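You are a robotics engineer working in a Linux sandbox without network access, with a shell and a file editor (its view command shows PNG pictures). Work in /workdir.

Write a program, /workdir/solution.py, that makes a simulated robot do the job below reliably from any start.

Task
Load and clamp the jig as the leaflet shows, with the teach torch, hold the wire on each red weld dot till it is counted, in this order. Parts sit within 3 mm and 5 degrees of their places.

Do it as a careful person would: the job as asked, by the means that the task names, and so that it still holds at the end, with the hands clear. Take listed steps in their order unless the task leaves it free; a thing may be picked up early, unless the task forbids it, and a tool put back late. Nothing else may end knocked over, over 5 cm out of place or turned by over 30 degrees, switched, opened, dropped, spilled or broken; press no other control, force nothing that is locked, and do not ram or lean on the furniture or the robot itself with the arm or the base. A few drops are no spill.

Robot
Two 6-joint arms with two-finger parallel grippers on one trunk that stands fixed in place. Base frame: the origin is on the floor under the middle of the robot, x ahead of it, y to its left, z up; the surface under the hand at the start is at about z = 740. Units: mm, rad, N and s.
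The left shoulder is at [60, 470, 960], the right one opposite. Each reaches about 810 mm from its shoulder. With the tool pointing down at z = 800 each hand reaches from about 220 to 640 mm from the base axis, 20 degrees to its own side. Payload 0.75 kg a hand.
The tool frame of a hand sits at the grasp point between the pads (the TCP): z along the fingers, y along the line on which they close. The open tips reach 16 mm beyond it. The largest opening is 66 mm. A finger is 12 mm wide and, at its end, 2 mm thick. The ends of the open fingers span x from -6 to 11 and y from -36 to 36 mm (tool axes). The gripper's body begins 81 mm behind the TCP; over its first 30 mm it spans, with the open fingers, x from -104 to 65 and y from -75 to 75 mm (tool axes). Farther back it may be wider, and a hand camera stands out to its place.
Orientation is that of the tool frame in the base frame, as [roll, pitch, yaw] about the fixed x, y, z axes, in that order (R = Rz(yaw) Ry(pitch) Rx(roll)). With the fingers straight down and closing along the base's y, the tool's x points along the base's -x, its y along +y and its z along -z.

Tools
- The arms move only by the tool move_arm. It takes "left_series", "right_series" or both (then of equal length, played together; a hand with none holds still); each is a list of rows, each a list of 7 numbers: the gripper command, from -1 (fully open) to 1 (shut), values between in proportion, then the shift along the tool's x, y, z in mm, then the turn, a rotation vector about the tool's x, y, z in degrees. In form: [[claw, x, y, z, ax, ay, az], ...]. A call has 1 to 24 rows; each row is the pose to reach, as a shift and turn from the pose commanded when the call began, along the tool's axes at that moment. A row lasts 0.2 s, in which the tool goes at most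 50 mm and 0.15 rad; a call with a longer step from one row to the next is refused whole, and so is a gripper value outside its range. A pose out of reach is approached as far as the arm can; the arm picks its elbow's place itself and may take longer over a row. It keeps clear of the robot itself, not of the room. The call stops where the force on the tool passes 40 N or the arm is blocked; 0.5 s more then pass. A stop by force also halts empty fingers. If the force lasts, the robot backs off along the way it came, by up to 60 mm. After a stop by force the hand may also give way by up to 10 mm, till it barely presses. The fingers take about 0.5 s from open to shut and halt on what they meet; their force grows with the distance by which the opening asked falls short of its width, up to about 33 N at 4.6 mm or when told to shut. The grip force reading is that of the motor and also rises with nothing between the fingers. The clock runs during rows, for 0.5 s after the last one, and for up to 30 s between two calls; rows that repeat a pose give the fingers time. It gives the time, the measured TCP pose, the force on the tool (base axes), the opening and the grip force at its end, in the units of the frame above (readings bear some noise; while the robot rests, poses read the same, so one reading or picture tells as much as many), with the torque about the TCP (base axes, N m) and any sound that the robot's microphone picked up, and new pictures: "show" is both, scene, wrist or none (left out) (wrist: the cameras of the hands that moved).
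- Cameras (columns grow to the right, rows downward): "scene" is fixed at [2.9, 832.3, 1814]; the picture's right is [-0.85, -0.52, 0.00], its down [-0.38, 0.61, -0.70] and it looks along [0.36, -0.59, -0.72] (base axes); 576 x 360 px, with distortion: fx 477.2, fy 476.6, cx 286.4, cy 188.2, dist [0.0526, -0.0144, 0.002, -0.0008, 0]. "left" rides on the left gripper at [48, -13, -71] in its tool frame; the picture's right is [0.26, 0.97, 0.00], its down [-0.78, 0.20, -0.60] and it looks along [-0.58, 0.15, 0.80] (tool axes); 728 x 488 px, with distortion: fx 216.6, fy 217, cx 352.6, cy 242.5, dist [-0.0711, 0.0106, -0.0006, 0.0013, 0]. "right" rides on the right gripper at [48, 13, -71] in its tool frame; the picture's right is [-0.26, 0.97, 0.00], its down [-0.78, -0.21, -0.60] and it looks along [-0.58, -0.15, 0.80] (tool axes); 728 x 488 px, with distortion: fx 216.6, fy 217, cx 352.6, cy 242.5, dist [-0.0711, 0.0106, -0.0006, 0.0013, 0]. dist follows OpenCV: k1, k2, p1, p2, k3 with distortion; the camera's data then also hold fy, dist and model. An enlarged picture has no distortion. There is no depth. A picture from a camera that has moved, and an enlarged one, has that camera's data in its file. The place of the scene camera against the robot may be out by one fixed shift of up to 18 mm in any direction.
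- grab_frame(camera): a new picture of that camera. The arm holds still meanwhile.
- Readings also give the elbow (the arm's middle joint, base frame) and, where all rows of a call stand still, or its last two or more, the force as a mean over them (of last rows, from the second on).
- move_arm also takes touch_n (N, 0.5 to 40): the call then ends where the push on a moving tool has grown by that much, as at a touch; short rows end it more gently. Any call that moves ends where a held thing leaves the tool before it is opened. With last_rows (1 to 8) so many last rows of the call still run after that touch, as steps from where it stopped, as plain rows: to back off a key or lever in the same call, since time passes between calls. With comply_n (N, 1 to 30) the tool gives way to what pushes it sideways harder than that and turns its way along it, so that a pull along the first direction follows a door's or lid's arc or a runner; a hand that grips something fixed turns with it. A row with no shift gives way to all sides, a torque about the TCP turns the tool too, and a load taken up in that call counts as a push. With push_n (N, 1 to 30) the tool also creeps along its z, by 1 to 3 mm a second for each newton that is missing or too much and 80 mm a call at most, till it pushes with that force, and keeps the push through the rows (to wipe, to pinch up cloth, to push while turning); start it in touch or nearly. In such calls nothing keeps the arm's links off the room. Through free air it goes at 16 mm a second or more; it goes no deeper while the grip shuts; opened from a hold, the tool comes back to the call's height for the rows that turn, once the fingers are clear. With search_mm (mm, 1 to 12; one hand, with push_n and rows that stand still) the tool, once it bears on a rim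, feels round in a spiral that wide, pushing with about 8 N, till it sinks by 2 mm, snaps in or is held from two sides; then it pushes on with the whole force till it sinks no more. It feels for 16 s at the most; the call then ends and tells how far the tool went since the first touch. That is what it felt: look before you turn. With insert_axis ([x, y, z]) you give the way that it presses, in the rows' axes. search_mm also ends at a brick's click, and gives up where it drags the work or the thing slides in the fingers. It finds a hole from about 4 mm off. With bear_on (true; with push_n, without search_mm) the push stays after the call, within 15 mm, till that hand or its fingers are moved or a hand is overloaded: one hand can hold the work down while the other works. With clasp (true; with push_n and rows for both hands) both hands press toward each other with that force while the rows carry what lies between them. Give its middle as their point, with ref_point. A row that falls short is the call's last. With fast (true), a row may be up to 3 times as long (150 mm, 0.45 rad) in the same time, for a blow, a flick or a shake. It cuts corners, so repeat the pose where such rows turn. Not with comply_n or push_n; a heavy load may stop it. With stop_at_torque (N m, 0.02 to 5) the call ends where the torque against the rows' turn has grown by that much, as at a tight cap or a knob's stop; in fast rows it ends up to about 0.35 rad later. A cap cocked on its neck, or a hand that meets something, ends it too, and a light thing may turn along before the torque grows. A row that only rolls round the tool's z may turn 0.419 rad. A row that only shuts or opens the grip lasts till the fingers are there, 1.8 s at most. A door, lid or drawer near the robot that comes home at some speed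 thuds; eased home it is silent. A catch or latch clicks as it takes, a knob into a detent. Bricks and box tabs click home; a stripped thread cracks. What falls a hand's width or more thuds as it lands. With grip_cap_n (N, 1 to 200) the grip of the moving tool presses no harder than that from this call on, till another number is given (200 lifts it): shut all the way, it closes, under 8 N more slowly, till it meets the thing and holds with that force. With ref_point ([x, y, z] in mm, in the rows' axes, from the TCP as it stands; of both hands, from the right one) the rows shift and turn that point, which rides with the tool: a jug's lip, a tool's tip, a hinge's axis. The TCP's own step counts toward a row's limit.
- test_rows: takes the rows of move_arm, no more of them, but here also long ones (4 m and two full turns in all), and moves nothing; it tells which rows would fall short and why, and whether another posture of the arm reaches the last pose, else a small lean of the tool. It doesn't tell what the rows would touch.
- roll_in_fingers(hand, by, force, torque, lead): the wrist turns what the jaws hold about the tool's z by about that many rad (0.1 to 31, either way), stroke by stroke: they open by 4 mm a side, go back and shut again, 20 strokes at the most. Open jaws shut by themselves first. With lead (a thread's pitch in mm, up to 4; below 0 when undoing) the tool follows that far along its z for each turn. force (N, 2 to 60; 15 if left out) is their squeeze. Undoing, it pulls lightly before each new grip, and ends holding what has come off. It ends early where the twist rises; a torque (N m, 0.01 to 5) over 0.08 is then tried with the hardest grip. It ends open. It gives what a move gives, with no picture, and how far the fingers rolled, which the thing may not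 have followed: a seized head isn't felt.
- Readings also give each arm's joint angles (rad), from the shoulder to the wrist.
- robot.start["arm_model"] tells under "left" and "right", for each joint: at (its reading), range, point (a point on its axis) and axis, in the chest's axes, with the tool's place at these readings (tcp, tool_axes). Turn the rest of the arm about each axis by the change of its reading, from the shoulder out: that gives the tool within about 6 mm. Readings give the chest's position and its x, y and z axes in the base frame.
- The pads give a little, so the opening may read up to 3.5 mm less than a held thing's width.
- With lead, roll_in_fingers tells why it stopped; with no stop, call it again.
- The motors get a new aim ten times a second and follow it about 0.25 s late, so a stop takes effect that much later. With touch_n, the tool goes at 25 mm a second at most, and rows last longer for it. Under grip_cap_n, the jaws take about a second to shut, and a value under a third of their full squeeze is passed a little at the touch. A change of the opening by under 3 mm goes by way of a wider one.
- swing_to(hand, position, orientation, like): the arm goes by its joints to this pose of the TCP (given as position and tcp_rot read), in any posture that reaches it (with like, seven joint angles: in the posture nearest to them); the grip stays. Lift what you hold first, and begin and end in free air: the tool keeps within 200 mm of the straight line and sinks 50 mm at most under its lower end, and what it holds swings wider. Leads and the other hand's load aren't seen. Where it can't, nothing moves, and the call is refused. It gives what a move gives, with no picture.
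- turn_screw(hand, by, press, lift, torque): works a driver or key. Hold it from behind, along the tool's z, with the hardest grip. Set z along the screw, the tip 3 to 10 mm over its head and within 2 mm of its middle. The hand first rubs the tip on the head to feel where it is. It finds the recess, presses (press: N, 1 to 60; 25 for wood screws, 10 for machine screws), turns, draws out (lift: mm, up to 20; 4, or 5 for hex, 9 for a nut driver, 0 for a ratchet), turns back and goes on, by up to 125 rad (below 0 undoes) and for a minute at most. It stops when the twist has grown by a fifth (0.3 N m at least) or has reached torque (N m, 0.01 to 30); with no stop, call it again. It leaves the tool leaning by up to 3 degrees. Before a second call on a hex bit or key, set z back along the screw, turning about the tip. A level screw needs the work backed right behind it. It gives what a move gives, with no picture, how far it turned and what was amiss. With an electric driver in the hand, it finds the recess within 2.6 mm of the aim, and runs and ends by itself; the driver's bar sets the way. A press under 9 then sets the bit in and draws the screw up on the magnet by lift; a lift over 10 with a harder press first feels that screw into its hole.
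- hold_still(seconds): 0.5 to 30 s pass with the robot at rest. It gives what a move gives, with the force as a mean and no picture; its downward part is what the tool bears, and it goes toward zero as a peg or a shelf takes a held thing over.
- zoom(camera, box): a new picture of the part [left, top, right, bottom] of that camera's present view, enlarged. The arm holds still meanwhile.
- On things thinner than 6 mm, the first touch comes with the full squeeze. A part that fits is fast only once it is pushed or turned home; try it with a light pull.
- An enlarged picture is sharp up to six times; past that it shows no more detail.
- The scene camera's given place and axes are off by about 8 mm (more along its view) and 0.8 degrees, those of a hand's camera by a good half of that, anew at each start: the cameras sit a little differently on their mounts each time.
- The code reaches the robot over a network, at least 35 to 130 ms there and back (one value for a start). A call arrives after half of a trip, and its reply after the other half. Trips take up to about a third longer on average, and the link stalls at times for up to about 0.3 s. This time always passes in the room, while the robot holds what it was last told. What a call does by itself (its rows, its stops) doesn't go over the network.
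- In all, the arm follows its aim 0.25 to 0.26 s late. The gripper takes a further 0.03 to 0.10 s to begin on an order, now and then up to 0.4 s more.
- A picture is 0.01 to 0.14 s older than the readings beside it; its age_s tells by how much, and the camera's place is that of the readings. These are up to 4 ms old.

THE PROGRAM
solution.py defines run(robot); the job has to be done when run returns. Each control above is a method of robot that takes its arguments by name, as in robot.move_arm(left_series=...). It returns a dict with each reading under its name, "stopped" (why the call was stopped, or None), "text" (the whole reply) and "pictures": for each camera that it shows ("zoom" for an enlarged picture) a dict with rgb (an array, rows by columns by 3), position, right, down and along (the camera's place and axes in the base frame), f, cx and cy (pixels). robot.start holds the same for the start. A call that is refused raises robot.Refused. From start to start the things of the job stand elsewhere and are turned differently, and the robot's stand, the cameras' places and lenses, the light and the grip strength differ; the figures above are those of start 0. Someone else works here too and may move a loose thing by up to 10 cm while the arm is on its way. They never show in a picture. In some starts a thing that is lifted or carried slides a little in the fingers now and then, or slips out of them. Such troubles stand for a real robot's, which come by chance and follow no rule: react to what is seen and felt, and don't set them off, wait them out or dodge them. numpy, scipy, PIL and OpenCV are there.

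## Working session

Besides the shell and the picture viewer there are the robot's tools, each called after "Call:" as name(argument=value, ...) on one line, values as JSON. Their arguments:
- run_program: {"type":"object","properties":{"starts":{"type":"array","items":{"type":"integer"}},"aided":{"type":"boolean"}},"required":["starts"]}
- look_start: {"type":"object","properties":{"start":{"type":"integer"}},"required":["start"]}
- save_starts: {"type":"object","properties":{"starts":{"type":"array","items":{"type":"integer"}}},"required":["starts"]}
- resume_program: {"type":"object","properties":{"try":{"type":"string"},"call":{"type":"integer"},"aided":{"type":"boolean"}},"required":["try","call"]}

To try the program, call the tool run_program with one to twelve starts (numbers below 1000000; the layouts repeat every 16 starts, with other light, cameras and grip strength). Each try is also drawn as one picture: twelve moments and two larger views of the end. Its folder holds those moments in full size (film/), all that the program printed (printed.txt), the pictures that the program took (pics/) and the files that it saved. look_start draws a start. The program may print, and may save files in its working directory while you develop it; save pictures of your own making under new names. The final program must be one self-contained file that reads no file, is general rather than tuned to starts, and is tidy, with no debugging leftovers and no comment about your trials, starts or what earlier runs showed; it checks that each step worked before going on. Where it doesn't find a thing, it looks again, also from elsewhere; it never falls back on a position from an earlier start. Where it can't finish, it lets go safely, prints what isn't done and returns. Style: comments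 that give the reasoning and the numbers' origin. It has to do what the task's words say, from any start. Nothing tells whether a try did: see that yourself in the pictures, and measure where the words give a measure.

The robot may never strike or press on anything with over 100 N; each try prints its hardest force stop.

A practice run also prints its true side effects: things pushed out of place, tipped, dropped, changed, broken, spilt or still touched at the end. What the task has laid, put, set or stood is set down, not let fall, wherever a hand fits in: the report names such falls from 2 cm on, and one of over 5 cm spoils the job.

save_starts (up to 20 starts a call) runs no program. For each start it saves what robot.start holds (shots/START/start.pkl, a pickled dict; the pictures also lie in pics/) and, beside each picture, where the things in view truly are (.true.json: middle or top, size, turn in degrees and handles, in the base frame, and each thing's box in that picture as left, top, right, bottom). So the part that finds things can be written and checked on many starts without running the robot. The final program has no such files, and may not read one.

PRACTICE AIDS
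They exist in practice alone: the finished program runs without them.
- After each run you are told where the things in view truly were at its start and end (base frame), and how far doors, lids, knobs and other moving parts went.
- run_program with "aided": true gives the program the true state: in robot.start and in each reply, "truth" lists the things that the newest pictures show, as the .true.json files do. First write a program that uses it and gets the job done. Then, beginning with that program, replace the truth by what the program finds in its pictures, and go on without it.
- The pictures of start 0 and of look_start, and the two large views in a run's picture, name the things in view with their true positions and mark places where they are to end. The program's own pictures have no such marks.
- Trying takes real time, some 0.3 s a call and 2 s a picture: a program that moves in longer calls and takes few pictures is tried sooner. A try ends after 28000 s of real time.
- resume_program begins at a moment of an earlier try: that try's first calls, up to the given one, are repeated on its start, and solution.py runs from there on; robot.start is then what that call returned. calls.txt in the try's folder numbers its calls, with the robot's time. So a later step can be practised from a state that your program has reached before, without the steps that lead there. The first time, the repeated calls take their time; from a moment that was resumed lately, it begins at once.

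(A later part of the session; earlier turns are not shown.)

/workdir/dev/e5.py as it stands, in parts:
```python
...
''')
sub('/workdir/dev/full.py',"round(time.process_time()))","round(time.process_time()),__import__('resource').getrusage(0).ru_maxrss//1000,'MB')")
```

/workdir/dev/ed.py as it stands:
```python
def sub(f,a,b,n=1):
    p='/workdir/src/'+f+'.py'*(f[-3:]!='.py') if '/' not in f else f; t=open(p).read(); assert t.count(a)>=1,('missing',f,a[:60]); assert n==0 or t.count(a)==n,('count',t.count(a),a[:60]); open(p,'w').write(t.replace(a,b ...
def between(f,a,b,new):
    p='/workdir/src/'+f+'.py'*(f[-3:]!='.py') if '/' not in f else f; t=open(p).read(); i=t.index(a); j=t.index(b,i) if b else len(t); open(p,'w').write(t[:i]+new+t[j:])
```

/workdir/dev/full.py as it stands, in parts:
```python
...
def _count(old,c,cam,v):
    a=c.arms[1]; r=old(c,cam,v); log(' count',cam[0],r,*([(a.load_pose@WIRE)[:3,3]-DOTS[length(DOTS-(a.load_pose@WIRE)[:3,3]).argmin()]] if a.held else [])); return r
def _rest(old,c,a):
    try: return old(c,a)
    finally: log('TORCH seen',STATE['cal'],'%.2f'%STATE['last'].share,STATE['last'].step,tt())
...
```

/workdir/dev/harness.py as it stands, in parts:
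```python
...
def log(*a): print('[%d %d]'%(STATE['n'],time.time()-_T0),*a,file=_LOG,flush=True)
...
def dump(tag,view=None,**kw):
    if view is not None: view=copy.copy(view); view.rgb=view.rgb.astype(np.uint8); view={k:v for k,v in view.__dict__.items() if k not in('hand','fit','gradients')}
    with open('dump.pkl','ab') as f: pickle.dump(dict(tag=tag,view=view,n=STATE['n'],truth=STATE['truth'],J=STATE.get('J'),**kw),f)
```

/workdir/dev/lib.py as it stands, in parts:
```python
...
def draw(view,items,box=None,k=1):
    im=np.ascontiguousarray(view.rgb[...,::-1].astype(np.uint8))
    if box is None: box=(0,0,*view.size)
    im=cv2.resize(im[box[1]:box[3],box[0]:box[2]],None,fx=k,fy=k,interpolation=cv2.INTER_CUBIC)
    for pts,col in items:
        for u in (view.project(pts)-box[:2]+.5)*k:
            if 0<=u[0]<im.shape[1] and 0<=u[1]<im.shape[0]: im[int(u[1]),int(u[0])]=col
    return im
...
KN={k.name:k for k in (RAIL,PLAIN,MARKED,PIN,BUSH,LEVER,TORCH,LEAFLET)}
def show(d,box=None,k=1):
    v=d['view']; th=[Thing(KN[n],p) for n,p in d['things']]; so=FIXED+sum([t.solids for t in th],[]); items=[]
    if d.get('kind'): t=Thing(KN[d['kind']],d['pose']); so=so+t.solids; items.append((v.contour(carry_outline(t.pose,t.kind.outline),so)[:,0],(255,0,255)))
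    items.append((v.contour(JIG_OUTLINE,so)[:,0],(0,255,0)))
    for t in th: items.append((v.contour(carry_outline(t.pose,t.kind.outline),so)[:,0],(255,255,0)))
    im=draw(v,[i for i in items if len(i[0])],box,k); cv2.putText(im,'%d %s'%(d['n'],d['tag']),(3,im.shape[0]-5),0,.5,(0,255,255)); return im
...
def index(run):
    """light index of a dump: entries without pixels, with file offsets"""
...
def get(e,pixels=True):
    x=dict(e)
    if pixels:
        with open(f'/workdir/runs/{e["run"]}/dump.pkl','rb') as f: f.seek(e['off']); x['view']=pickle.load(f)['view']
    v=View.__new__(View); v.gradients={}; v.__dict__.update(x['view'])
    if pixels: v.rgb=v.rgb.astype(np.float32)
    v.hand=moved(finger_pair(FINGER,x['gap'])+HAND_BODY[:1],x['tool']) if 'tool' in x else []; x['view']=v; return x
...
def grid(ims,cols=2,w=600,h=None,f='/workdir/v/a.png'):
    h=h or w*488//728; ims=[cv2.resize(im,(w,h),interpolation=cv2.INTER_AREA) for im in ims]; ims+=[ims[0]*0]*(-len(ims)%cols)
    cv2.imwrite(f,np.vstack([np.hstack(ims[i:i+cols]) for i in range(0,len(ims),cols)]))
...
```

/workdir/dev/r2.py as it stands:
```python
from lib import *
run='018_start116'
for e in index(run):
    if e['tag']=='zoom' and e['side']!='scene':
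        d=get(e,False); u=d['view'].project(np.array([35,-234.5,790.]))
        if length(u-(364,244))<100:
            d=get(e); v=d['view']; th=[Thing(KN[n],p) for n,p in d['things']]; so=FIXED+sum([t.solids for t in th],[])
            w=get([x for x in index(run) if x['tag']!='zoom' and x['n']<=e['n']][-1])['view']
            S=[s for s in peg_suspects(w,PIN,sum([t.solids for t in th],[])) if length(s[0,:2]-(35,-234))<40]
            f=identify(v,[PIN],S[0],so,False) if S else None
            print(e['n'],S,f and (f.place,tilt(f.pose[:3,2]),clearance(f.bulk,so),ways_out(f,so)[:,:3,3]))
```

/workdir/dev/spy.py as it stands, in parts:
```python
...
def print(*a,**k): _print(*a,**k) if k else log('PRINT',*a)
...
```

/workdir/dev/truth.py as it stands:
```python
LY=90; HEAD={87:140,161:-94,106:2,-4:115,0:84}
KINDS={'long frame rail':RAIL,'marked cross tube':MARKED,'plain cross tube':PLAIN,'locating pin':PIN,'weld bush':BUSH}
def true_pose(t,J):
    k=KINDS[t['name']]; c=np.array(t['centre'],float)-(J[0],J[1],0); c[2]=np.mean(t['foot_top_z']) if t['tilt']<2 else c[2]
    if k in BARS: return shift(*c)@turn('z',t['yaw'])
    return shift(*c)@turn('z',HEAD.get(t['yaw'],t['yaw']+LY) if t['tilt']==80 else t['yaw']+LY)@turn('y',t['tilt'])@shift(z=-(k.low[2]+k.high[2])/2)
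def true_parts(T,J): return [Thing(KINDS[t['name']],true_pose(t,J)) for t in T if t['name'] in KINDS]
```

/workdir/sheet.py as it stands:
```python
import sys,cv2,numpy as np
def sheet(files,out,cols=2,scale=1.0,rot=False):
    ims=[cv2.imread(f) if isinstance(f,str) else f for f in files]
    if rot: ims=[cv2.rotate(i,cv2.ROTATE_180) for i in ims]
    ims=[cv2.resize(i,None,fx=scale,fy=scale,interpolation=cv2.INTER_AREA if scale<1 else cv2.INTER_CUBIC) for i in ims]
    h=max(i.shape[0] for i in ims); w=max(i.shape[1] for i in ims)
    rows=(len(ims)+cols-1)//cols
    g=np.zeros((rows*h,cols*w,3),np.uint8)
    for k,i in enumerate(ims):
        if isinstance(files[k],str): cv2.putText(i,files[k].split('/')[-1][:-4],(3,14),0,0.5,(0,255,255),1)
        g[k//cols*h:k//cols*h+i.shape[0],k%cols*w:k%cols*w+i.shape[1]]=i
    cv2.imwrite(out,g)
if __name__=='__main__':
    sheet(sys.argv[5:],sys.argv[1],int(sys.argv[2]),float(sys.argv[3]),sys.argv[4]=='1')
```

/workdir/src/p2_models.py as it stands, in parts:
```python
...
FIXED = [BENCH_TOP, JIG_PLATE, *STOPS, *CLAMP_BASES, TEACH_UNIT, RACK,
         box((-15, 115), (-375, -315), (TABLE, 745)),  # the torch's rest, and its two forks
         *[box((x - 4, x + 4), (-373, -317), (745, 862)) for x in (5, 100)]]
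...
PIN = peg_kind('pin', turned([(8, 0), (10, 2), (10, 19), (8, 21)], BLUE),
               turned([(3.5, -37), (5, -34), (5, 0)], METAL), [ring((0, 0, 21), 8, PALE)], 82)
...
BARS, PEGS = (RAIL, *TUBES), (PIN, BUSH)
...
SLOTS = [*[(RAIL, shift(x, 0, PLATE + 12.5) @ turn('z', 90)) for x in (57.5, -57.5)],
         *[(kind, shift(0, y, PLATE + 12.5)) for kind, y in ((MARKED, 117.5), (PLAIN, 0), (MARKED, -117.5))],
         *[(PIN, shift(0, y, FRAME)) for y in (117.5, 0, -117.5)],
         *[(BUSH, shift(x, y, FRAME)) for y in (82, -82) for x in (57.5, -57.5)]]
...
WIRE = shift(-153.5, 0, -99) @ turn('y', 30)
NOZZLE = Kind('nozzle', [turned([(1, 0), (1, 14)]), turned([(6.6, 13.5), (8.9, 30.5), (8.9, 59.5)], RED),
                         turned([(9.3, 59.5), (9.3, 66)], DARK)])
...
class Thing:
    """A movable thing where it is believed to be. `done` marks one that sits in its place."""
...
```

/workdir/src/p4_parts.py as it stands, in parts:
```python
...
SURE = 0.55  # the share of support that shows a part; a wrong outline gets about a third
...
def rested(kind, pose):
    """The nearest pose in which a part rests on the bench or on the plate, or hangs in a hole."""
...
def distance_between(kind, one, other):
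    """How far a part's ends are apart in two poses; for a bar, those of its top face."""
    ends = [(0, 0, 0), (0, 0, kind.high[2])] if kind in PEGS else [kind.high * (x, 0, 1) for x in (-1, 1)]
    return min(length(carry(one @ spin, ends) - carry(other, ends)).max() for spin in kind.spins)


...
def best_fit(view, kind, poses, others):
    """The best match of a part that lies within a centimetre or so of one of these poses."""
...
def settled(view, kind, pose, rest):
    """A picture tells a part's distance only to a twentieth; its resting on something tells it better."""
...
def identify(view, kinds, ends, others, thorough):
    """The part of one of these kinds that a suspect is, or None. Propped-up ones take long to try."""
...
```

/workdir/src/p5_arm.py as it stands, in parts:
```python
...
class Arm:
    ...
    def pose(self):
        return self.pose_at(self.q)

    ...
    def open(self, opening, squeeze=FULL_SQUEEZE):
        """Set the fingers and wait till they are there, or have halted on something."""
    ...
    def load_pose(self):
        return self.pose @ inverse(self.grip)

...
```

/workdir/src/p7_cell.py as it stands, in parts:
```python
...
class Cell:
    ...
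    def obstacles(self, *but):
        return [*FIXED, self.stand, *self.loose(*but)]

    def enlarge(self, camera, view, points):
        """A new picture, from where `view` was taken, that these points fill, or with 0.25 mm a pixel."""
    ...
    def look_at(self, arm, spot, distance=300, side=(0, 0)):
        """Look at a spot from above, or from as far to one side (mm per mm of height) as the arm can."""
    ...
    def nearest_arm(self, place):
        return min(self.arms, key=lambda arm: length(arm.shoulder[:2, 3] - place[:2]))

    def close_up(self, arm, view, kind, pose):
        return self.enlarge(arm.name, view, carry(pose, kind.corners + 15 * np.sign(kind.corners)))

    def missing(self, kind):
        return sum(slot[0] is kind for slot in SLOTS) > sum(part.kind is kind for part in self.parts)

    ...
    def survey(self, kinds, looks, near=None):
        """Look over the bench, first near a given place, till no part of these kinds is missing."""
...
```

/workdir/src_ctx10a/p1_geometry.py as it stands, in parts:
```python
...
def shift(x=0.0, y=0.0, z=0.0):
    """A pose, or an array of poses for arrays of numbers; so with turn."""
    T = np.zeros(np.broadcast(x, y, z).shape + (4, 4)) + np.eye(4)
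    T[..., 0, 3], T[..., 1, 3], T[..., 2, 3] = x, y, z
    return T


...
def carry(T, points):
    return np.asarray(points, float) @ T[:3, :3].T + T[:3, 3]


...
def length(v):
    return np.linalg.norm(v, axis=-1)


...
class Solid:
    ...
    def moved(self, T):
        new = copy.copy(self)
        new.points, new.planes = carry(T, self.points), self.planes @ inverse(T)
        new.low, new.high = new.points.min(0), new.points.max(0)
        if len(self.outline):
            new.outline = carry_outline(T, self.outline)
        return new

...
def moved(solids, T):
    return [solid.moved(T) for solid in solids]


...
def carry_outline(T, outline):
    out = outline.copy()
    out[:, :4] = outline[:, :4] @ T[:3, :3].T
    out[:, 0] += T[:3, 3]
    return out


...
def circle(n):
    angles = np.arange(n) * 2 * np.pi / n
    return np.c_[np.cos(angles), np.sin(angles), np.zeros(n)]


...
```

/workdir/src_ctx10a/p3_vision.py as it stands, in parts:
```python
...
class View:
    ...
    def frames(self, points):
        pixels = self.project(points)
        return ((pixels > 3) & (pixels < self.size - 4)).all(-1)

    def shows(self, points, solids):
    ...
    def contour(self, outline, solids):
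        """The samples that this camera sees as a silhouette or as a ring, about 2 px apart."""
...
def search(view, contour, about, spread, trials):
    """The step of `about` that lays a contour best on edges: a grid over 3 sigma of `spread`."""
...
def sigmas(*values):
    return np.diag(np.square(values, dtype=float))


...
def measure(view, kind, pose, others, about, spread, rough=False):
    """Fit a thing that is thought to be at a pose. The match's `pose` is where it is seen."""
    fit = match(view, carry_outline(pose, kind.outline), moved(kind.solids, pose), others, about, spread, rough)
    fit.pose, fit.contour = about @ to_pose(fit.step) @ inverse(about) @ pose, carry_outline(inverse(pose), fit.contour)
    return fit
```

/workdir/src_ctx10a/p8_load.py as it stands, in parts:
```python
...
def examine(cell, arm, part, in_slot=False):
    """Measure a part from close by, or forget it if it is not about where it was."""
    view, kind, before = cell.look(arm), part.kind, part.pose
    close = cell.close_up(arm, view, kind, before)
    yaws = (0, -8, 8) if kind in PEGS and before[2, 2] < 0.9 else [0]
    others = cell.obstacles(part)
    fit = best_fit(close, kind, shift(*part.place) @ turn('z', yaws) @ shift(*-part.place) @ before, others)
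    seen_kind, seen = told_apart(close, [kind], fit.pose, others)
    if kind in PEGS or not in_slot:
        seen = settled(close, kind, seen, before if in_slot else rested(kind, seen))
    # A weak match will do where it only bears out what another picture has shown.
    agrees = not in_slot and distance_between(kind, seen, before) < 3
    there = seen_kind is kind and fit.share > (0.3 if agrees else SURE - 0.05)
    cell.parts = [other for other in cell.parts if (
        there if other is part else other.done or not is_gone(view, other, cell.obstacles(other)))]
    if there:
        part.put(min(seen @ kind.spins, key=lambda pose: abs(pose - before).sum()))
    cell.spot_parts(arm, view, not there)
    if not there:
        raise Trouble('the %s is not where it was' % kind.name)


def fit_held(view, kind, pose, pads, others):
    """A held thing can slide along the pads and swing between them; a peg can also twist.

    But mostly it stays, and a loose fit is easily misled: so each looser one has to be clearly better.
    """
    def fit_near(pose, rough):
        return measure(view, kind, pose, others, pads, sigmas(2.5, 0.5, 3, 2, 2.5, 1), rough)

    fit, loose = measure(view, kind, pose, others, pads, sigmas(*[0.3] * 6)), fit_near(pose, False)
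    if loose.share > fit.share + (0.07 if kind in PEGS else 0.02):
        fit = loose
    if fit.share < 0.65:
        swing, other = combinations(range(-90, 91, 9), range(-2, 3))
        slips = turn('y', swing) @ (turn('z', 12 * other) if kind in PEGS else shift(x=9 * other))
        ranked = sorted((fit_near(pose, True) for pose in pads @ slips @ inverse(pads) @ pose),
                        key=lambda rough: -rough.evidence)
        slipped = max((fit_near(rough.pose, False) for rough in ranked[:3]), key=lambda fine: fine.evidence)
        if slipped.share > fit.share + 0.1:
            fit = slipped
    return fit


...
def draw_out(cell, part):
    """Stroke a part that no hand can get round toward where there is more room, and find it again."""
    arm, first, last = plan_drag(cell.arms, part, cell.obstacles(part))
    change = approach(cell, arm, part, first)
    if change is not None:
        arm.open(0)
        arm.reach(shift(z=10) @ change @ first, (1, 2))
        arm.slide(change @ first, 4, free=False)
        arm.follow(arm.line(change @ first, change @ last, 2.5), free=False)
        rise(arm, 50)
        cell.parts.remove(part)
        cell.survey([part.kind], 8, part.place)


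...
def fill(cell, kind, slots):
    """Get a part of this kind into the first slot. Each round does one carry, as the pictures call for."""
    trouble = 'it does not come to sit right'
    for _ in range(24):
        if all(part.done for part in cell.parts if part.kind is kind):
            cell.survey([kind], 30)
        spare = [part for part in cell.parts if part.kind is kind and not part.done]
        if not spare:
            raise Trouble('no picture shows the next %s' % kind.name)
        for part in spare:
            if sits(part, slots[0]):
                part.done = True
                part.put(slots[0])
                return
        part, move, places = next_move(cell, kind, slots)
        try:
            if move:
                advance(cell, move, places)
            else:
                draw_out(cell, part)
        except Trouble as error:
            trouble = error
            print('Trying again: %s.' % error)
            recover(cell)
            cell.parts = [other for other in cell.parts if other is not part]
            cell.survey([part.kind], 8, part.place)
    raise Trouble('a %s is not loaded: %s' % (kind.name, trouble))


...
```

View /workdir/v/a.png

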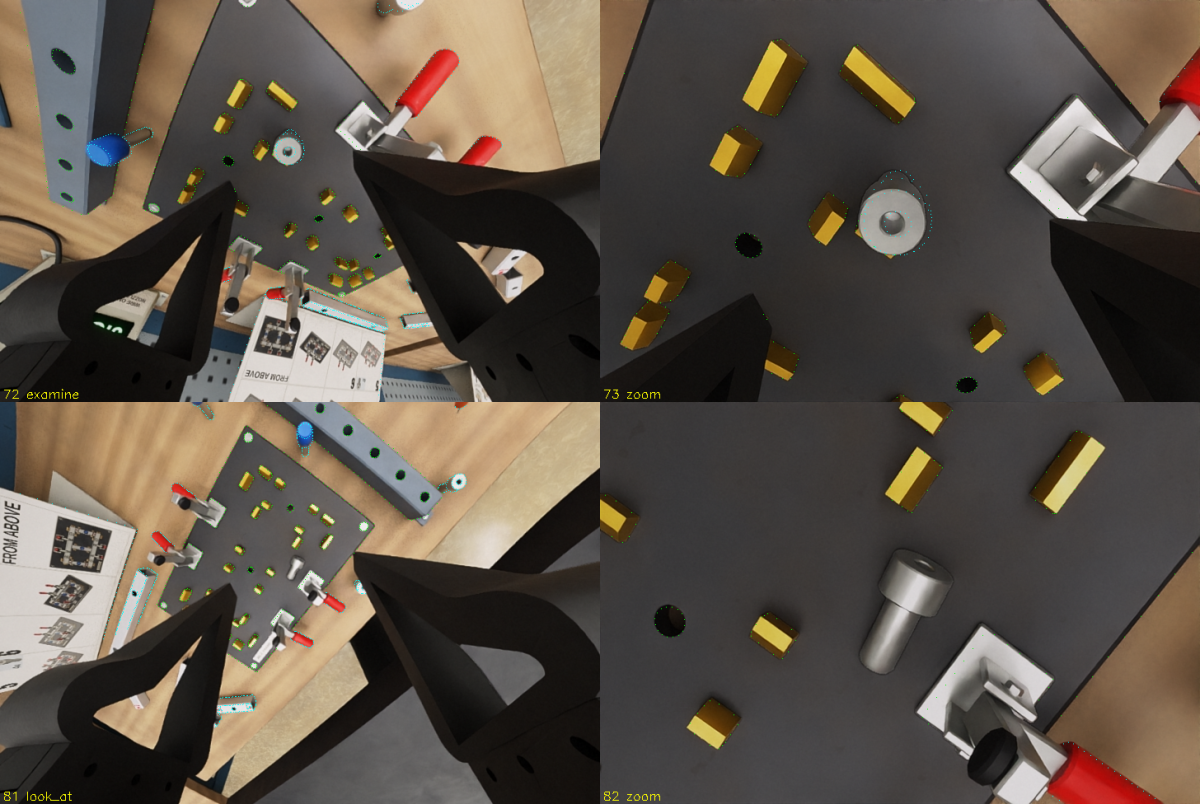

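```bash
cd /workdir/dev; export OMP_NUM_THREADS=1 OPENBLAS_NUM_THREADS=1; cat > r6.py <<'E'
from lib import *
import re,collections
S=collections.defaultdict(list)
for d in sorted(glob.glob('/workdir/runs/01[6-8]*')):
    if not os.path.exists(d+'/log.txt'): continue
    for l in open(d+'/log.txt'):
        m=re.search(r'MOVE (\w+)',l)
        if m: k=m.group(1)
        m=re.search(r'(seat|exam) c\((\S+) \S+\) (\S+)',l)
        if m: S[m.group(1),k].append(float(m.group(3)))
for k,v in sorted(S.items()): print(k,len(v),np.sort(v)[:12])
# empty peg slots in zooms
out=collections.defaultdict(list)
for run in ['018_start117','018_start121','018_start122','018_start126','018_start128','018_start129','017_start114']:
    for e in index(run):
        if e['tag']!='zoom' or e['side']=='scene': continue
        th=[Thing(KN[n],p) for n,p in e['things']]
        if sum(any(t.kind is k and length(t.place-p[:3,3])<1 for t in th) for k,p in SLOTS[:5])<5: continue
        v=get(e,False)['view']
        for k,p in SLOTS[5:]:
            if min(length(t.place-p[:3,3]) for t in th if t.kind in PEGS)>45 and v.frames(carry(p,k.corners)).all() and len(out[k.name])<60:
                v=get(e)['view']; so=FIXED+sum([t.solids for t in th],[])
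                f=best_fit(v,k,[p],so); out[k.name].append((round(f.share,2),len(f.contour),round(distance_between(k,f.pose,p),1)))
for k,v in out.items(): print(k,len(v),[tuple(map(float,x)) for x in sorted(v)[::-1][:10]])
E
time python r6.py
```

```text
('exam', 'bush') 118 [0.01 0.04 0.08 0.17 0.35 0.35 0.42 0.43 0.44 0.45 0.48 0.48]
('exam', 'marked') 89 [-0.   -0.    0.01  0.04  0.25  0.59  0.66  0.67  0.71  0.72  0.72  0.74]
('exam', 'pin') 61 [0.69 0.71 0.74 0.76 0.77 0.78 0.78 0.79 0.8  0.81 0.82 0.82]
('exam', 'plain') 33 [0.03 0.87 0.91 0.92 0.93 0.93 0.94 0.94 0.94 0.94 0.94 0.94]
('exam', 'rail') 71 [0.05 0.09 0.13 0.13 0.15 0.15 0.15 0.16 0.17 0.19 0.51 0.53]
('seat', 'bush') 56 [0.57 0.58 0.6  0.63 0.64 0.64 0.65 0.66 0.68 0.7  0.71 0.72]
('seat', 'marked') 35 [0.8  0.81 0.84 0.86 0.88 0.89 0.89 0.9  0.9  0.91 0.91 0.91]
('seat', 'pin') 46 [0.79 0.79 0.8  0.81 0.83 0.83 0.83 0.83 0.84 0.84 0.84 0.85]
('seat', 'plain') 19 [0.84 0.85 0.85 0.85 0.86 0.86 0.87 0.88 0.88 0.92 0.95 0.96]
('seat', 'rail') 40 [0.86 0.92 0.92 0.93 0.93 0.93 0.94 0.95 0.95 0.95 0.95 0.95]
pin 43 [(0.77, 10.0, 4.2), (0.32, 23.0, 9.3), (0.31, 60.0, 5.9), (0.29, 57.0, 7.3), (0.25, 58.0, 11.8), (0.24, 58.0, 13.5), (0.24, 58.0, 9.2), (0.23, 31.0, 8.9), (0.18, 44.0, 19.9), (0.16, 57.0, 14.6)]
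bush 60 [(0.45, 35.0, 11.1), (0.42, 31.0, 18.3), (0.38, 33.0, 7.7), (0.34, 69.0, 10.1), (0.34, 57.0, 8.1), (0.33, 21.0, 12.3), (0.31, 70.0, 12.6), (0.29, 64.0, 14.5), (0.29, 12.0, 10.3), (0.28, 70.0, 8.8)]
real	0m12.450s
user	0m11.279s
sys	0m0.899s
```

```bash
cd /workdir/dev; export OMP_NUM_THREADS=1 OPENBLAS_NUM_THREADS=1; cat > r7.py <<'E'
from lib import *
import re,collections
out=collections.defaultdict(list); ims=[]
for d in sorted(glob.glob('/workdir/runs/01[6-8]*')):
    run=d.split('/')[-1]
    if not os.path.exists(d+'/dump.pkl'): continue
    for e in index(run):
        if e['tag']!='zoom' or e['side']=='scene': continue
        th=[Thing(KN[n],p) for n,p in e['things']]
        if sum(any(t.kind is k and length(t.place-p[:3,3])<1 for t in th) for k,p in SLOTS[:5])<5: continue
        v=get(e,False)['view']
        for k,p in SLOTS[8:]:
            near=min((t for t in th if t.kind in PEGS),key=lambda t:length(t.place-p[:3,3])); dd=length(near.place-p[:3,3])
            if (dd>30 or dd<1) and v.frames(carry(p,k.corners)).all():
                so=FIXED+sum([t.solids for t in th if t is not near or dd>1],[])
                if v.shows(carry(p,circle(12)*10+(0,0,12)),so).mean()<.7: continue
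                v=get(e)['view']
                f=best_fit(v,k,[p],so); s=settled(v,k,f.pose,p); g=measure(v,k,p,so,p,sigmas(1.5,1.5,1,.3,.3,.3))
                out[dd<1].append((round(f.share,2),len(f.contour),round(distance_between(k,s,p),1),round(g.share,2),round(distance_between(k,g.pose,p),1),run[-3:],e['n']))
                if dd<1 and f.share<.6: ims.append(draw(v,[(v.contour(carry_outline(f.pose,k.outline),so+moved(k.solids,f.pose))[:,0],(255,0,255))]))
F=lambda v:print(*[' '.join(map(str,x)) for x in v],sep=' | ')
print(len(out[True]),len(out[False]))
F(sorted(out[True])[:12]); F(sorted(out[True],key=lambda x:-x[2])[:8]); print('empty'); F(sorted(out[False])[::-1][:8]); F(sorted([x for x in out[False] if x[2]<4])[::-1][:10]); F(sorted(out[False],key=lambda x:-x[3])[:6])
grid(ims[:6],3,420)
E
time python r7.py
```

```text
282 181
0.6 61 0.5 0.67 0.4 115 683 | 0.6 71 0.2 0.61 0.2 101 446 | 0.61 75 6.6 0.7 1.3 114 455 | 0.62 54 0.2 0.65 0.3 117 689 | 0.62 63 0.2 0.55 0.3 101 485 | 0.62 66 0.7 0.68 1.0 117 708 | 0.63 54 1.0 0.65 0.9 107 643 | 0.64 54 0.4 0.64 0.5 102 860 | 0.64 56 1.3 0.66 0.9 128 527 | 0.64 69 0.9 0.73 0.9 101 579 | 0.65 56 1.0 0.69 1.0 115 752 | 0.65 62 0.9 0.68 0.8 122 601
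0.61 75 6.6 0.7 1.3 114 455 | 0.76 27 5.9 0.73 0.7 107 455 | 0.79 54 3.2 0.79 1.3 103 472 | 0.78 61 2.7 0.79 1.4 103 477 | 0.81 56 2.6 0.83 1.1 107 440 | 0.66 62 2.0 0.68 1.6 114 637 | 0.66 72 1.9 0.75 1.7 128 629 | 0.84 65 1.8 0.86 1.3 107 440
empty
0.72 10 17.2 0.16 5.4 111 455 | 0.4 48 6.1 0.26 3.0 101 304 | 0.36 54 10.6 0.05 2.0 103 301 | 0.35 70 16.1 0.2 3.5 116 382 | 0.35 51 6.6 0.23 3.6 109 424 | 0.34 72 13.2 0.11 1.6 126 329 | 0.34 69 9.5 0.18 4.8 122 303 | 0.34 57 8.6 0.16 3.1 117 321
0.23 67 2.4 0.22 1.9 122 353 | 0.22 69 3.7 0.23 3.3 111 383 | 0.22 68 3.2 0.2 2.9 115 457 | 0.21 72 2.8 0.19 2.1 122 341 | 0.19 67 2.8 0.18 2.5 117 377 | 0.15 63 2.0 0.2 1.3 110 329
0.31 30 8.2 0.31 3.5 126 294 | 0.28 60 12.6 0.27 0.9 114 443 | 0.27 69 13.9 0.27 3.8 121 331 | 0.4 48 6.1 0.26 3.0 101 304 | 0.21 70 4.4 0.26 3.7 102 471 | 0.33 34 8.3 0.25 3.0 110 289
real	1m24.319s
user	1m14.565s
sys	0m4.259s
```

View /workdir/v/a.png

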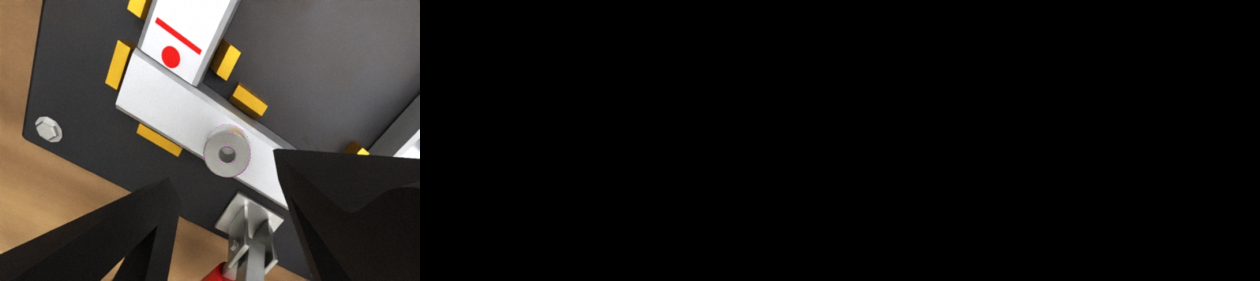

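```bash
cd /workdir/dev; export OMP_NUM_THREADS=1 OPENBLAS_NUM_THREADS=1; python - <<'E'
from ed import *
sub('p8_load','''    if kind in PEGS or not in_slot:
        seen = settled(close, kind, seen, before if in_slot else rested(kind, seen))
    # A weak match will do where it only bears out what another picture has shown.
    agrees = not in_slot and distance_between(kind, seen, before) < 3
    there = seen_kind is kind and fit.share > (0.3 if agrees else SURE - 0.05)
''','''    enough = SURE - 0.05
    if kind in PEGS or not in_slot:
        seen = settled(close, kind, seen, before if in_slot else rested(kind, seen))
        # A weak match will do where it bears out what is expected; an empty hole gets under 0.25.
        enough = 0.3 if distance_between(kind, seen, before) < 3 else enough
    there = seen_kind is kind and fit.share > enough
''')
sub('p8_load','''            cell.parts = [other for other in cell.parts if other is not part]
            cell.survey([part.kind], 8, part.place)
''','''            find_again(cell, part, places)
''')
sub('p8_load','''        cell.parts.remove(part)
        cell.survey([part.kind], 8, part.place)
''','''        find_again(cell, part, [])
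''')
sub('p8_load','''def fit_held(''','''def find_again(cell, part, slots):
    """Forget a part and search for it, last of all in the slot that it was bound for."""
    kind, arm = part.kind, cell.nearest_arm(part.place)
    cell.parts = [other for other in cell.parts if other is not part]
    cell.survey([kind], 8, part.place)
    # A peg that has dropped into its hole does not stand out from the frame by its colour.
    if kind in PEGS and slots and cell.missing(kind):
        close = cell.close_up(arm, cell.look_at(arm, slots[0][:3, 3], 200), kind, slots[0])
        cell.parts += filter(None, [identify(close, [kind], carry(slots[0], [(0, 0, 11)]), cell.obstacles(), False)])


def fit_held(''')
sub('/workdir/dev/full.py','''    a=c.arms[1]; r=old(c,cam,v);''','''    a=c.arms[1]; r=old(c,cam,v)
    if a.held and (a.load_pose@WIRE)[2,3]<786: c.enlarge('scene',c.scene,carry(a.load_pose@WIRE,NOZZLE.corners))
   ''')
E
grep -n "_count" -A4 full.py | head; cat spy.py | cut -c1-260; (time python mock.py 4 LCT) 2>&1 | tail -5; tail -5 /tmp/mock4/log.txt | cut -c1-200
```

```text
4:def _count(old,c,cam,v):
5-    a=c.arms[1]; r=old(c,cam,v)
6-    if a.held and (a.load_pose@WIRE)[2,3]<786: c.enlarge('scene',c.scene,carry(a.load_pose@WIRE,NOZZLE.corners))
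7-    log(' count',cam[0],r,*([(a.load_pose@WIRE)[:3,3]-DOTS[length(DOTS-(a.load_pose@WIRE)[:3,3]).argmin()]] if a.held else [])); return r
8-def _rest(old,c,a):
--
16:for _n,_f in (('seen_count',_count),('see_torch_at_rest',_rest),('plan_torch',_ptorch),('load_jig',_load)): wrap(globals(),_n,_f)
17-_run=run
18-def run(robot):
19-    robot=Spy(robot); STATE['again']=(resumed(robot) and SKIP_LOAD) or 'L' not in STATE.get('mode','L'); J=[t['centre'] for t in STATE['truth'] if t['name']=='small weld jig']
# ---- logging wrappers
JOINTS=[]
def err(A,B): return np.r_[(A-B)[:3,3],to_step(A@inverse(B))[3:]]
def tp(kind,near):
    c=[p for p in true_parts(STATE['truth'],STATE['J']) if p.kind is kind] if 'J' in STATE else []
    if not c: return ''
    mid=(0,0,(kind.low[2]+kind.high[2])/2); P=min(c,key=lambda p:length(carry(p.pose,mid)-carry(near,mid))).pose
    return 'T%s %.0f/%.0f'%(carry(near,mid)-carry(P,mid),tilt(near[:3,2]),tilt(P[:3,2]))
def wrap(o,n,f):
    old=o[n] if isinstance(o,dict) else getattr(o,n); new=lambda *a,**k:f(old,*a,**k)
    o.update({n:new}) if isinstance(o,dict) else setattr(o,n,new)
def _things(c): return [(t.kind.name,next((a.load_pose for a in c.arms if a.held is t),t.pose)) for t in c.parts+c.levers+[c.torch,c.leaflet]]
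def _look(old,c,a):
    STATE['cell']=c; v=old(c,a); dump(sys._getframe(2).f_code.co_name,v,tool=a.pose,gap=a.gap,side=a.name,things=_things(c)); return v
def _enl(old,c,cam,view,pts):
    v=old(c,cam,view,pts); a=[a for a in c.arms if a.name==cam]; dump('zoom',v,side=cam,things=_things(c),**(dict(tool=a[0].pose,gap=a[0].gap) if a else {})); return v
def _cal(old,a,v,o):
    p=a.pose; f=old(a,v,o); STATE['cal']='c(%s %.1f)'%('%.2f'%f.share if f else '-',length((a.pose-p)[:3,3])); return f
def desc(m):
    g=m.grip@shift(*FINGER_TIPS); return '%s%+.0f%s'%(m.arm.name[0],np.degrees(np.arctan2(-g[0,2],-g[2,2])),'@%.0f'%g[0,3] if m.part.kind in BARS else '')
def _plan(old,arms,part,slots,obs):
    m=old(arms,part,slots,obs); log('MOVE',part.kind.name,part.place.round(),'tilt %.0f'%tilt(part.pose[:3,2]),*((desc(m),'->',m.target[:3,3].round(),'cost %.0f'%m.cost) if m else ['NONE'])); return m
def _best(old,v,k,poses,o): f=old(v,k,poses,o); STATE.setdefault('best',[]).append(f); return f
def _meas(old,*a): f=old(*a); STATE['last']=f; STATE.setdefault('fits',[]).append(f.share); return f
def _exam(old,c,a,part,**k):
    p=part.pose; STATE['best']=[]
    try: return old(c,a,part,**k)
    finally: log(' seat' if k else ' exam',STATE['cal'],*['%.2f'%f.share for f in STATE['best'][:1]],'mv %.1f'%distance_between(part.kind,p,part.pose),tp(part.kind,part.pose))
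def _grip(old,c,a):
    p=a.load_pose; k=a.held.kind; STATE['fits']=[]; r=old(c,a); log(' grip',STATE['cal'],'%.2f/%d'%(max(STATE['fits']),len(STATE['fits'])),'mv %.1f'%distance_between(k,p,a.load_pose),a.load_pose[:3,3],tp(k,a.load_pose)); return r
def _send(old,a,aims,**k):
    b=a.aim,a.q
    try: return old(a,aims,**k)
    finally: JOINTS.append((a.name,STATE['n'],*b,np.array(list(aims))[-6:],a.q,a.held.kind.name if a.held else None,a.reply[a.name+'_contact_force'],a.pose))
def _reach(old,a,pose,tol,*p):
    n=STATE['n']
    try: old(a,pose,tol,*p)
    finally:
        STATE.setdefault('nudges',[]).append(STATE['n']-n-1)
        if STATE['n']-n>8: log('  reach',STATE['n']-n,np.array(a.miss(pose,*p)),a.q.round())
def _put(old,c,m,s):
    r=old(c,m,s)
    if not r: log(' PUT FAILED')
    return r
def _spot(old,c,a,v,th):
    had=list(c.parts); n=STATE['n']; old(c,a,v,th); new=[p for p in c.parts if p not in had]
    if STATE['n']>n: log(' spot',a.name,STATE['cal'],'zooms',STATE['n']-n,*['%s%s%s'%(p.kind.name[:2],p.place[:2].round(),tp(p.kind,p.pose)) for p in new])
def _lever(old,c,a,v,k):
    STATE['fits']=[]; r=old(c,a,v,k); log('lever',QUADRANTS[k],STATE['cal'],'%.1f'%r,'%.2f'%max(STATE['fits']),[t['now'] for t in STATE['truth'] if 'now' in t]); return r
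def _drag(old,*a): r=old(*a); log('DRAG',r[0].name,carry(r[1],FINGER_TIPS),carry(r[2],FINGER_TIPS)); return r
def _swing(old,c,l,a,tools,w): log(' swing',a.name,w,a.joints_for(tools[[0,-1]]).round().tolist()); return old(c,l,a,tools,w)
import sys
for _o,_n,_f in ((Cell,'look',_look),(Cell,'enlarge',_enl),(Cell,'spot_parts',_spot),(Arm,'calibrate',_cal),(Arm,'send',_send),(Arm,'reach',_reach)): wrap(_o,_n,_f)
for _n,_f in (('plan_move',_plan),('measure',_meas),('best_fit',_best),('plan_drag',_drag),('swing_lever',_swing),('examine',_exam),('check_grip',_grip),('put',_put),('read_lever',_lever)): wrap(globals(),_n,_f)
_print=print
def print(*a,**k): _print(*a,**k) if k else log('PRINT',*a)
def attempt(f,*a):
    try: f(*a); return True
    except (Exception,KeyboardInterrupt): log(traceback.format_exc()[-700:]); _print(traceback.format_exc()[-120:])
    finally: pickle.dump(JOINTS,open('joints.pkl','wb'))
def resumed(robot):
    """Set up as at a start, from a loaded jig."""
    if robot.start['time']<5: return False
    for n,p in (('left',[286.0,250.7,1052.4]),('right',[320.6,-317.9,1099.8])):
        if robot.start[n+'_position'][2]<950: robot.move_arm(**{n+'_series':[[-1,0,0,-25*k,0,0,0] for k in range(1,5)]})
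    for n,p in sorted((('left',[286.0,250.7,1052.4]),('right',[320.6,-317.9,1099.8])),key=lambda a:-robot.start[a[0]+'_position'][0]):
        robot.swing_to(hand=n,position=p,orientation=[3.14,0,3.14],like=[.7 if n=='left' else .53,-.1,0,1.6,0,1.7,.7 if n=='left' else .53])
    robot.start=robot.move_arm(left_series=[[-1,0,0,0,0,0,0]]*4,right_series=[[-1,0,0,0,0,0,0]]*4,show='both'); return True
def tt(): return [((np.array(t['centre'])-STATE['J']*(1,1,0)),t['yaw'],t['tilt']) for t in STATE['truth'] if t['name'].endswith('torch')] if 'J' in STATE else ''
end [0, 0, 0, 0, 0, 0, 0, 118, 223, 109, 203, 90] 903

real	3m36.079s
user	3m12.904s
sys	0m14.693s
[473 207]  spot right c(- 0.0) zooms 1
[490 211]  spot right c(0.65 0.1) zooms 1
[494 212] PRINT Stopped: no picture shows the next pin.
[495 212] PRINT Not done: loading the jig, shutting the clamps, teaching the weld dots.
[495 212] END 902.9000000000015 [33  3] 207 693 MB
```

```bash
cd /workdir/dev; export OMP_NUM_THREADS=1 OPENBLAS_NUM_THREADS=1; ./lg /tmp/mock4 | grep -E "spot|pin" | cut -c1-200 | head -24; cat mock.py | cut -c1-240 | head -50
```

```text
17 spot left c(0.72 3.2) zooms 7 bu[-144 -98] bu[-41 1] pi[243 -245] ra[-7 287] ra[37 217]
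23 spot right c(0.74 2.9) zooms 1 bu[3 -283]
27 spot right c(- 0.0) zooms 2 bu[-67 -406]
35 spot left c(0.78 0.8) zooms 3 ma[-40 412] ma[-158 351] pl[84 388]
42 spot right c(0.67 2.3) zooms 2 pi[196 -65]
47 spot right c(0.74 0.1) zooms 1
50 spot right c(0.70 0.4) zooms 1
65 spot right c(0.55 0.4) zooms 1
72 spot right c(0.65 0.8) zooms 1
75 spot right c(0.67 0.1) zooms 1
97 spot right c(0.64 0.1) zooms 1
161 spot right c(0.61 0.0) zooms 1
337 MOVE pin [196 -65 777] tilt 0 r+35 -> [0 118 784] cost 2
360 MOVE pin [243 -245 777] tilt 0 r+35 -> [0 0 784] cost 2
389 spot right c(0.51 0.1) zooms 1
400 spot right c(0.64 0.1) zooms 1
405 spot right c(0.75 0.0) zooms 1
408 spot right c(0.68 0.1) zooms 1
423 spot right c(0.51 0.1) zooms 1
430 spot right c(0.58 0.1) zooms 1
433 spot right c(0.60 0.1) zooms 1
455 spot right c(0.56 0.0) zooms 1
473 spot right c(- 0.0) zooms 1
490 spot right c(0.65 0.1) zooms 1
# crude kinematic mock, only to catch python errors. usage: mock.py layout mode [slip call numbers]
import sys,os; sys.path.insert(0,'/workdir/dev')
import lib as M, numpy as np, pickle, cv2
from lib import shift,turn,inverse,carry,Thing,length,Rotation
from t3 import world
class Mock:
    class Refused(Exception): pass
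    def __init__(s,lay,slips=()):
        arms,s.parts,s.oth=world(lay); s.st=pickle.load(open(f'/workdir/shots/{lay}/start.pkl','rb')); s.J=M.SHOULDERS['left']@inverse(arms[0].shoulder); s.Ji=inverse(s.J)
        s.T={a.name:a.reading.copy() for a in arms}; s.gap={n:66. for n in s.T}; s.held={}; s.n=0; s.slips=slips; s.rng=np.random.default_rng(lay); s.carried=0; s.t=0
        s.mount={n:inverse(s.T[n])@M.View(s.st['pictures'][n]).pose for n in s.T}; s.start=s.rep(['left','right','scene'])
    def rep(s,cams=(),stopped=None):
        r=dict(stopped=stopped,text='',time=s.t,pictures={c:s.pic(c) for c in cams})
        for n,T in s.T.items(): r.update({n+'_position':T[:3,3].tolist(),n+'_tcp_rot':Rotation.from_matrix(T[:3,:3]).as_euler('xyz').tolist(),n+'_opening':s.gap[n],n+'_joint angles':[0]*7,n+'_contact_force':[0,0,0],n+'_grasp_force':0})
        return r
    def pic(s,c,b=None):
        p=dict(s.st['pictures'][c]); P=M.View(p).pose if c=='scene' else s.T[c]@s.mount[c]
        p.update(position=P[:3,3],right=P[:3,0],down=P[:3,1],along=P[:3,2],dist=np.zeros(5)); h,w=p['rgb'].shape[:2]
        if b: k=w/(b[2]-b[0]); p.update(f=p['f']*k,fy=p['fy']*k,cx=(p['cx']-b[0])*k,cy=(p['cy']-b[1])*k)
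        v=M.View(p); v.pose=s.Ji@P; u=np.stack(np.meshgrid(np.arange(w),np.arange(h)),-1); R=(np.dstack([(u-v.middle)/v.focal,np.ones((h,w))])@v.pose[:3,:3].T).astype(np.float32)
        Z=np.full((h,w),1e9,np.float32); im=np.full((h,w,3),70.,np.float32)
        col={M.BRASS:(200,150,30),M.DARK:(62,62,66),M.BLUE:(50,110,230),M.RED:(210,30,30),M.SLATE:(80,100,125)}
        it=[(x,None,(190,150,100) if x is M.BENCH_TOP else (80,100,125) if x in M.FIXED[-3:] else None) for x in M.FIXED]+[(x,t,None) for t in s.parts+s.oth for x in t.solids]
        if c!='scene': it+=[(x,None,(25,25,25)) for x in M.moved(M.finger_pair(M.FINGER,s.gap[c])+M.finger_pair(M.FINGER_END,s.gap[c]),s.Ji@s.T[c])]
        for x,t,k in it:
            front=carry(inverse(v.pose),x.points)[:,2]>5
            if not front.any(): continue
            px=v.project(x.points); lo,hi=(np.clip(px.min(0)-8,0,v.size).astype(int),np.clip(px.max(0)+9,0,v.size).astype(int)) if front.all() else ((0,0),v.size)
            sl=np.s_[lo[1]:hi[1],lo[0]:hi[0]]; r=R[sl]
            if not r.size: continue
            rate=r@x.planes[:,:3].T.astype(np.float32)+1e-9; cr=-(x.planes@np.r_[v.eye,1]).astype(np.float32)/rate; en=np.where(rate<0,cr,-1e9); t0=en.max(-1); hit=(t0<np.where(rate>0,cr,1e9).min(-1))&(t0>0)&(t0<Z[sl])
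            nz=x.planes[en.argmax(-1)[hit],2][:,None]; k=k or (col.get(tuple(x.outline[0,4])) if len(x.outline) else None)
            C=np.array(k)*(.55+.45*np.maximum(nz,0)**3) if k else np.array((110,88,65))+np.array((100,122,145))*np.maximum(nz,0)**3
            if t and t.kind in M.BARS+(M.BUSH,):
                L=carry(inverse(t.pose),v.eye+r[hit]*t0[hit,None]); X,Y,Zz=abs(L[:,0]),L[:,1],L[:,2]
                C[(np.hypot(X-82*(t.kind is M.RAIL),Y)<{M.RAIL:6.3,M.BUSH:3.8}.get(t.kind,5.3))&(abs(Zz)>11.9)]=35
                if t.kind is M.MARKED: C[(Zz>12.4)&((np.hypot(X-40.5,Y)<3.5)|(abs(X-33)<1)&(abs(Y)<9))]=(210,30,30)
            im[sl][hit]=C; Z[sl][hit]=t0[hit]
        p['rgb']=np.clip(cv2.GaussianBlur(im,(0,0),.7)+s.rng.normal(0,1.5,(h,w,1)),0,255).astype(np.uint8); return p
    def drop(s,n):
        t,_=s.held.pop(n)
        if t.kind in(M.LEVER,M.TORCH): return
        near=[p for k,p in M.SLOTS if k is t.kind and M.distance_between(k,t.pose,p)<9]; t.put(near[0] if near else M.rested(t.kind,M.levelled(t.kind,t.pose))); return t
    def move_arm(s,show=None,**kw):
        n='left' if 'left_series' in kw else 'right'; rows=np.array(kw[n+'_series']); assert 1<=len(rows)<=24 and abs(rows[:,0]).max()<=1; s.t+=len(rows)*.2+.5
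        P=[np.eye(4)]+[M.to_pose(r[1:]) for r in rows]
        for a,b in zip(P,P[1:]): d=M.to_step(inverse(a)@b); assert length(d[:3])<=50 and length(d[3:])<=8.59,d
        s.T[n]=s.T[n]@P[-1]; T=s.Ji@s.T[n]; o=33*(1-rows[-1,0]); stop=None
        if n in s.held:
            t,g=s.held[n]
```

```bash
cd /workdir/dev; export OMP_NUM_THREADS=1 OPENBLAS_NUM_THREADS=1; ls /tmp/mock4; rm -f ../runs/m4; ln -s /tmp/mock4 ../runs/m4; rm -f /tmp/mock4/index.pkl; sed "s/018_start116/m4/" r2.py > r2m.py; cat >> r2m.py <<'E'
            fit=best_fit(v,PIN,[shift(35,-234.5,780)],so); print(fit.share,len(fit.contour),fit.pose[:3,3]); last=d
grid([show(last)],1,600)
E
python r2m.py; rm ../runs/m4
```

```text
dump.pkl
joints.pkl
log.txt
23 [array([[  40., -262.,  765.]])] (array([  34.85, -234.13,  781.  ]), np.float64(0.0), np.float64(1.0), array([[0., 0., 0.]]))
0.9191749560630927 58 [  35.02 -235.14  779.72]
26 [array([[  38., -226.,  765.]])] (array([  34.24, -236.77,  781.  ]), np.float64(0.0), np.float64(1.0), array([[0., 0., 0.]]))
0.9267153861158985 58 [  34.48 -236.17  778.98]
42 [array([[  20., -244.,  765.]])] (array([  35.4, -234.7,  781. ]), np.float64(0.0), np.float64(1.0), array([[0., 0., 0.]]))
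0.9287341267375623 58 [  34.53 -235.21  779.05]
47 [array([[  40., -264.,  765.]])] (array([  34.89, -234.12,  781.  ]), np.float64(0.0), np.float64(1.0), array([[0., 0., 0.]]))
0.9371674389674746 57 [  35.09 -235.45  779.45]
72 [] None
0.9354451484367495 60 [  34.93 -235.    780.08]
75 [array([[  52., -264.,  765.]])] (array([  33.88, -233.09,  781.  ]), np.float64(0.0), np.float64(1.0), array([[0., 0., 0.]]))
0.9366045494874319 59 [  35.18 -235.22  779.89]
97 [array([[  10., -232.,  765.]])] (array([  35.78, -235.12,  781.  ]), np.float64(0.0), np.float64(1.0), array([[0., 0., 0.]]))
0.9297212906952562 57 [  34.78 -234.97  779.67]
161 [array([[  30., -258.,  765.]])] (array([  35.31, -233.47,  781.  ]), np.float64(0.0), np.float64(1.0), array([[0., 0., 0.]]))
0.9326381527009557 60 [  34.93 -235.19  779.89]
389 [array([[  38., -224.,  765.]])] (array([  34.91, -235.3 ,  781.  ]), np.float64(0.0), np.float64(1.0), array([[0., 0., 0.]]))
0.9223504783743519 58 [  35.13 -234.69  779.06]
400 [array([[  22., -244.,  765.]])] (array([  35.38, -234.75,  781.  ]), np.float64(0.0), np.float64(1.0), array([[0., 0., 0.]]))
0.9207361047550783 58 [  34.75 -235.08  779.59]
405 [array([[  40., -262.,  765.]])] (array([  34.87, -234.12,  781.  ]), np.float64(0.0), np.float64(1.0), array([[0., 0., 0.]]))
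0.9335639086262933 57 [  35.05 -235.21  779.7 ]
430 [] None
0.9317975813342679 61 [  35.19 -235.1   779.93]
433 [array([[  52., -264.,  765.]])] (array([  33.91, -233.04,  781.  ]), np.float64(0.0), np.float64(1.0), array([[0., 0., 0.]]))
0.936403465075571 60 [  35.02 -234.9   780.03]
455 [array([[  10., -232.,  765.]])] (array([  35.79, -235.09,  781.  ]), np.float64(0.0), np.float64(1.0), array([[0., 0., 0.]]))
0.9309158489621919 57 [  34.72 -234.99  779.6 ]
490 [array([[  24., -250.,  765.]])] None
0.9242855608463287 43 [  34.97 -234.95  780.03]
```

```bash
cd /workdir/dev; export OMP_NUM_THREADS=1 OPENBLAS_NUM_THREADS=1; grep -n "solution" mock.py | cut -c1-200; ./build full; (python mock.py 4 LCT 2>&1 | tail -3) & (python mock.py 3 LCT 2>&1 | tail -3); wait;  ./lg /tmp/mock4 | grep -E "pin|PRINT" | cut -c1-200; ./lg /tmp/mock3 | grep -E "rail|PRINT" | cut -c1-200
```

```text
67:    r=Mock(int(sys.argv[1]),[int(x) for x in sys.argv[3:]]); G={'__name__':'sol'}; exec(compile(open('/workdir/solution.py').read(),'/workdir/solution.py','exec'),G)
end [0, 0, 0, 0, 0, 0, 0, 0, 0, 0, 0, 0] 1171
end [0, 0, 0, 0, 0, 0, 0, 0, 0, 0, 0, 0] 1051
284 MOVE pin [196 -65 777] tilt 0 r+35 -> [0 118 784] cost 2
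307 MOVE pin [35 -234 781] tilt 0 r-0 -> [0 0 784] cost 1
329 MOVE pin [243 -245 777] tilt 0 r+35 -> [0 -118 784] cost 2
843 PRINT Stopped: only 0 dots are counted.
855 PRINT Not done: teaching the weld dots.
66 MOVE rail [169 118 752] tilt 0 l-42@-45 -> [58 0 768] cost 25
71 MOVE rail [168 119 752] tilt 0 l+28@60 -> [58 0 768] cost 32
99 MOVE rail [55 1 769] tilt 0 r+20@60 -> [58 0 768] cost 10
124 MOVE rail [-2 260 752] tilt 0 l-48@-45 -> [-58 0 768] cost 9
840 PRINT Stopped: only 0 dots are counted.
851 PRINT Not done: teaching the weld dots.
```

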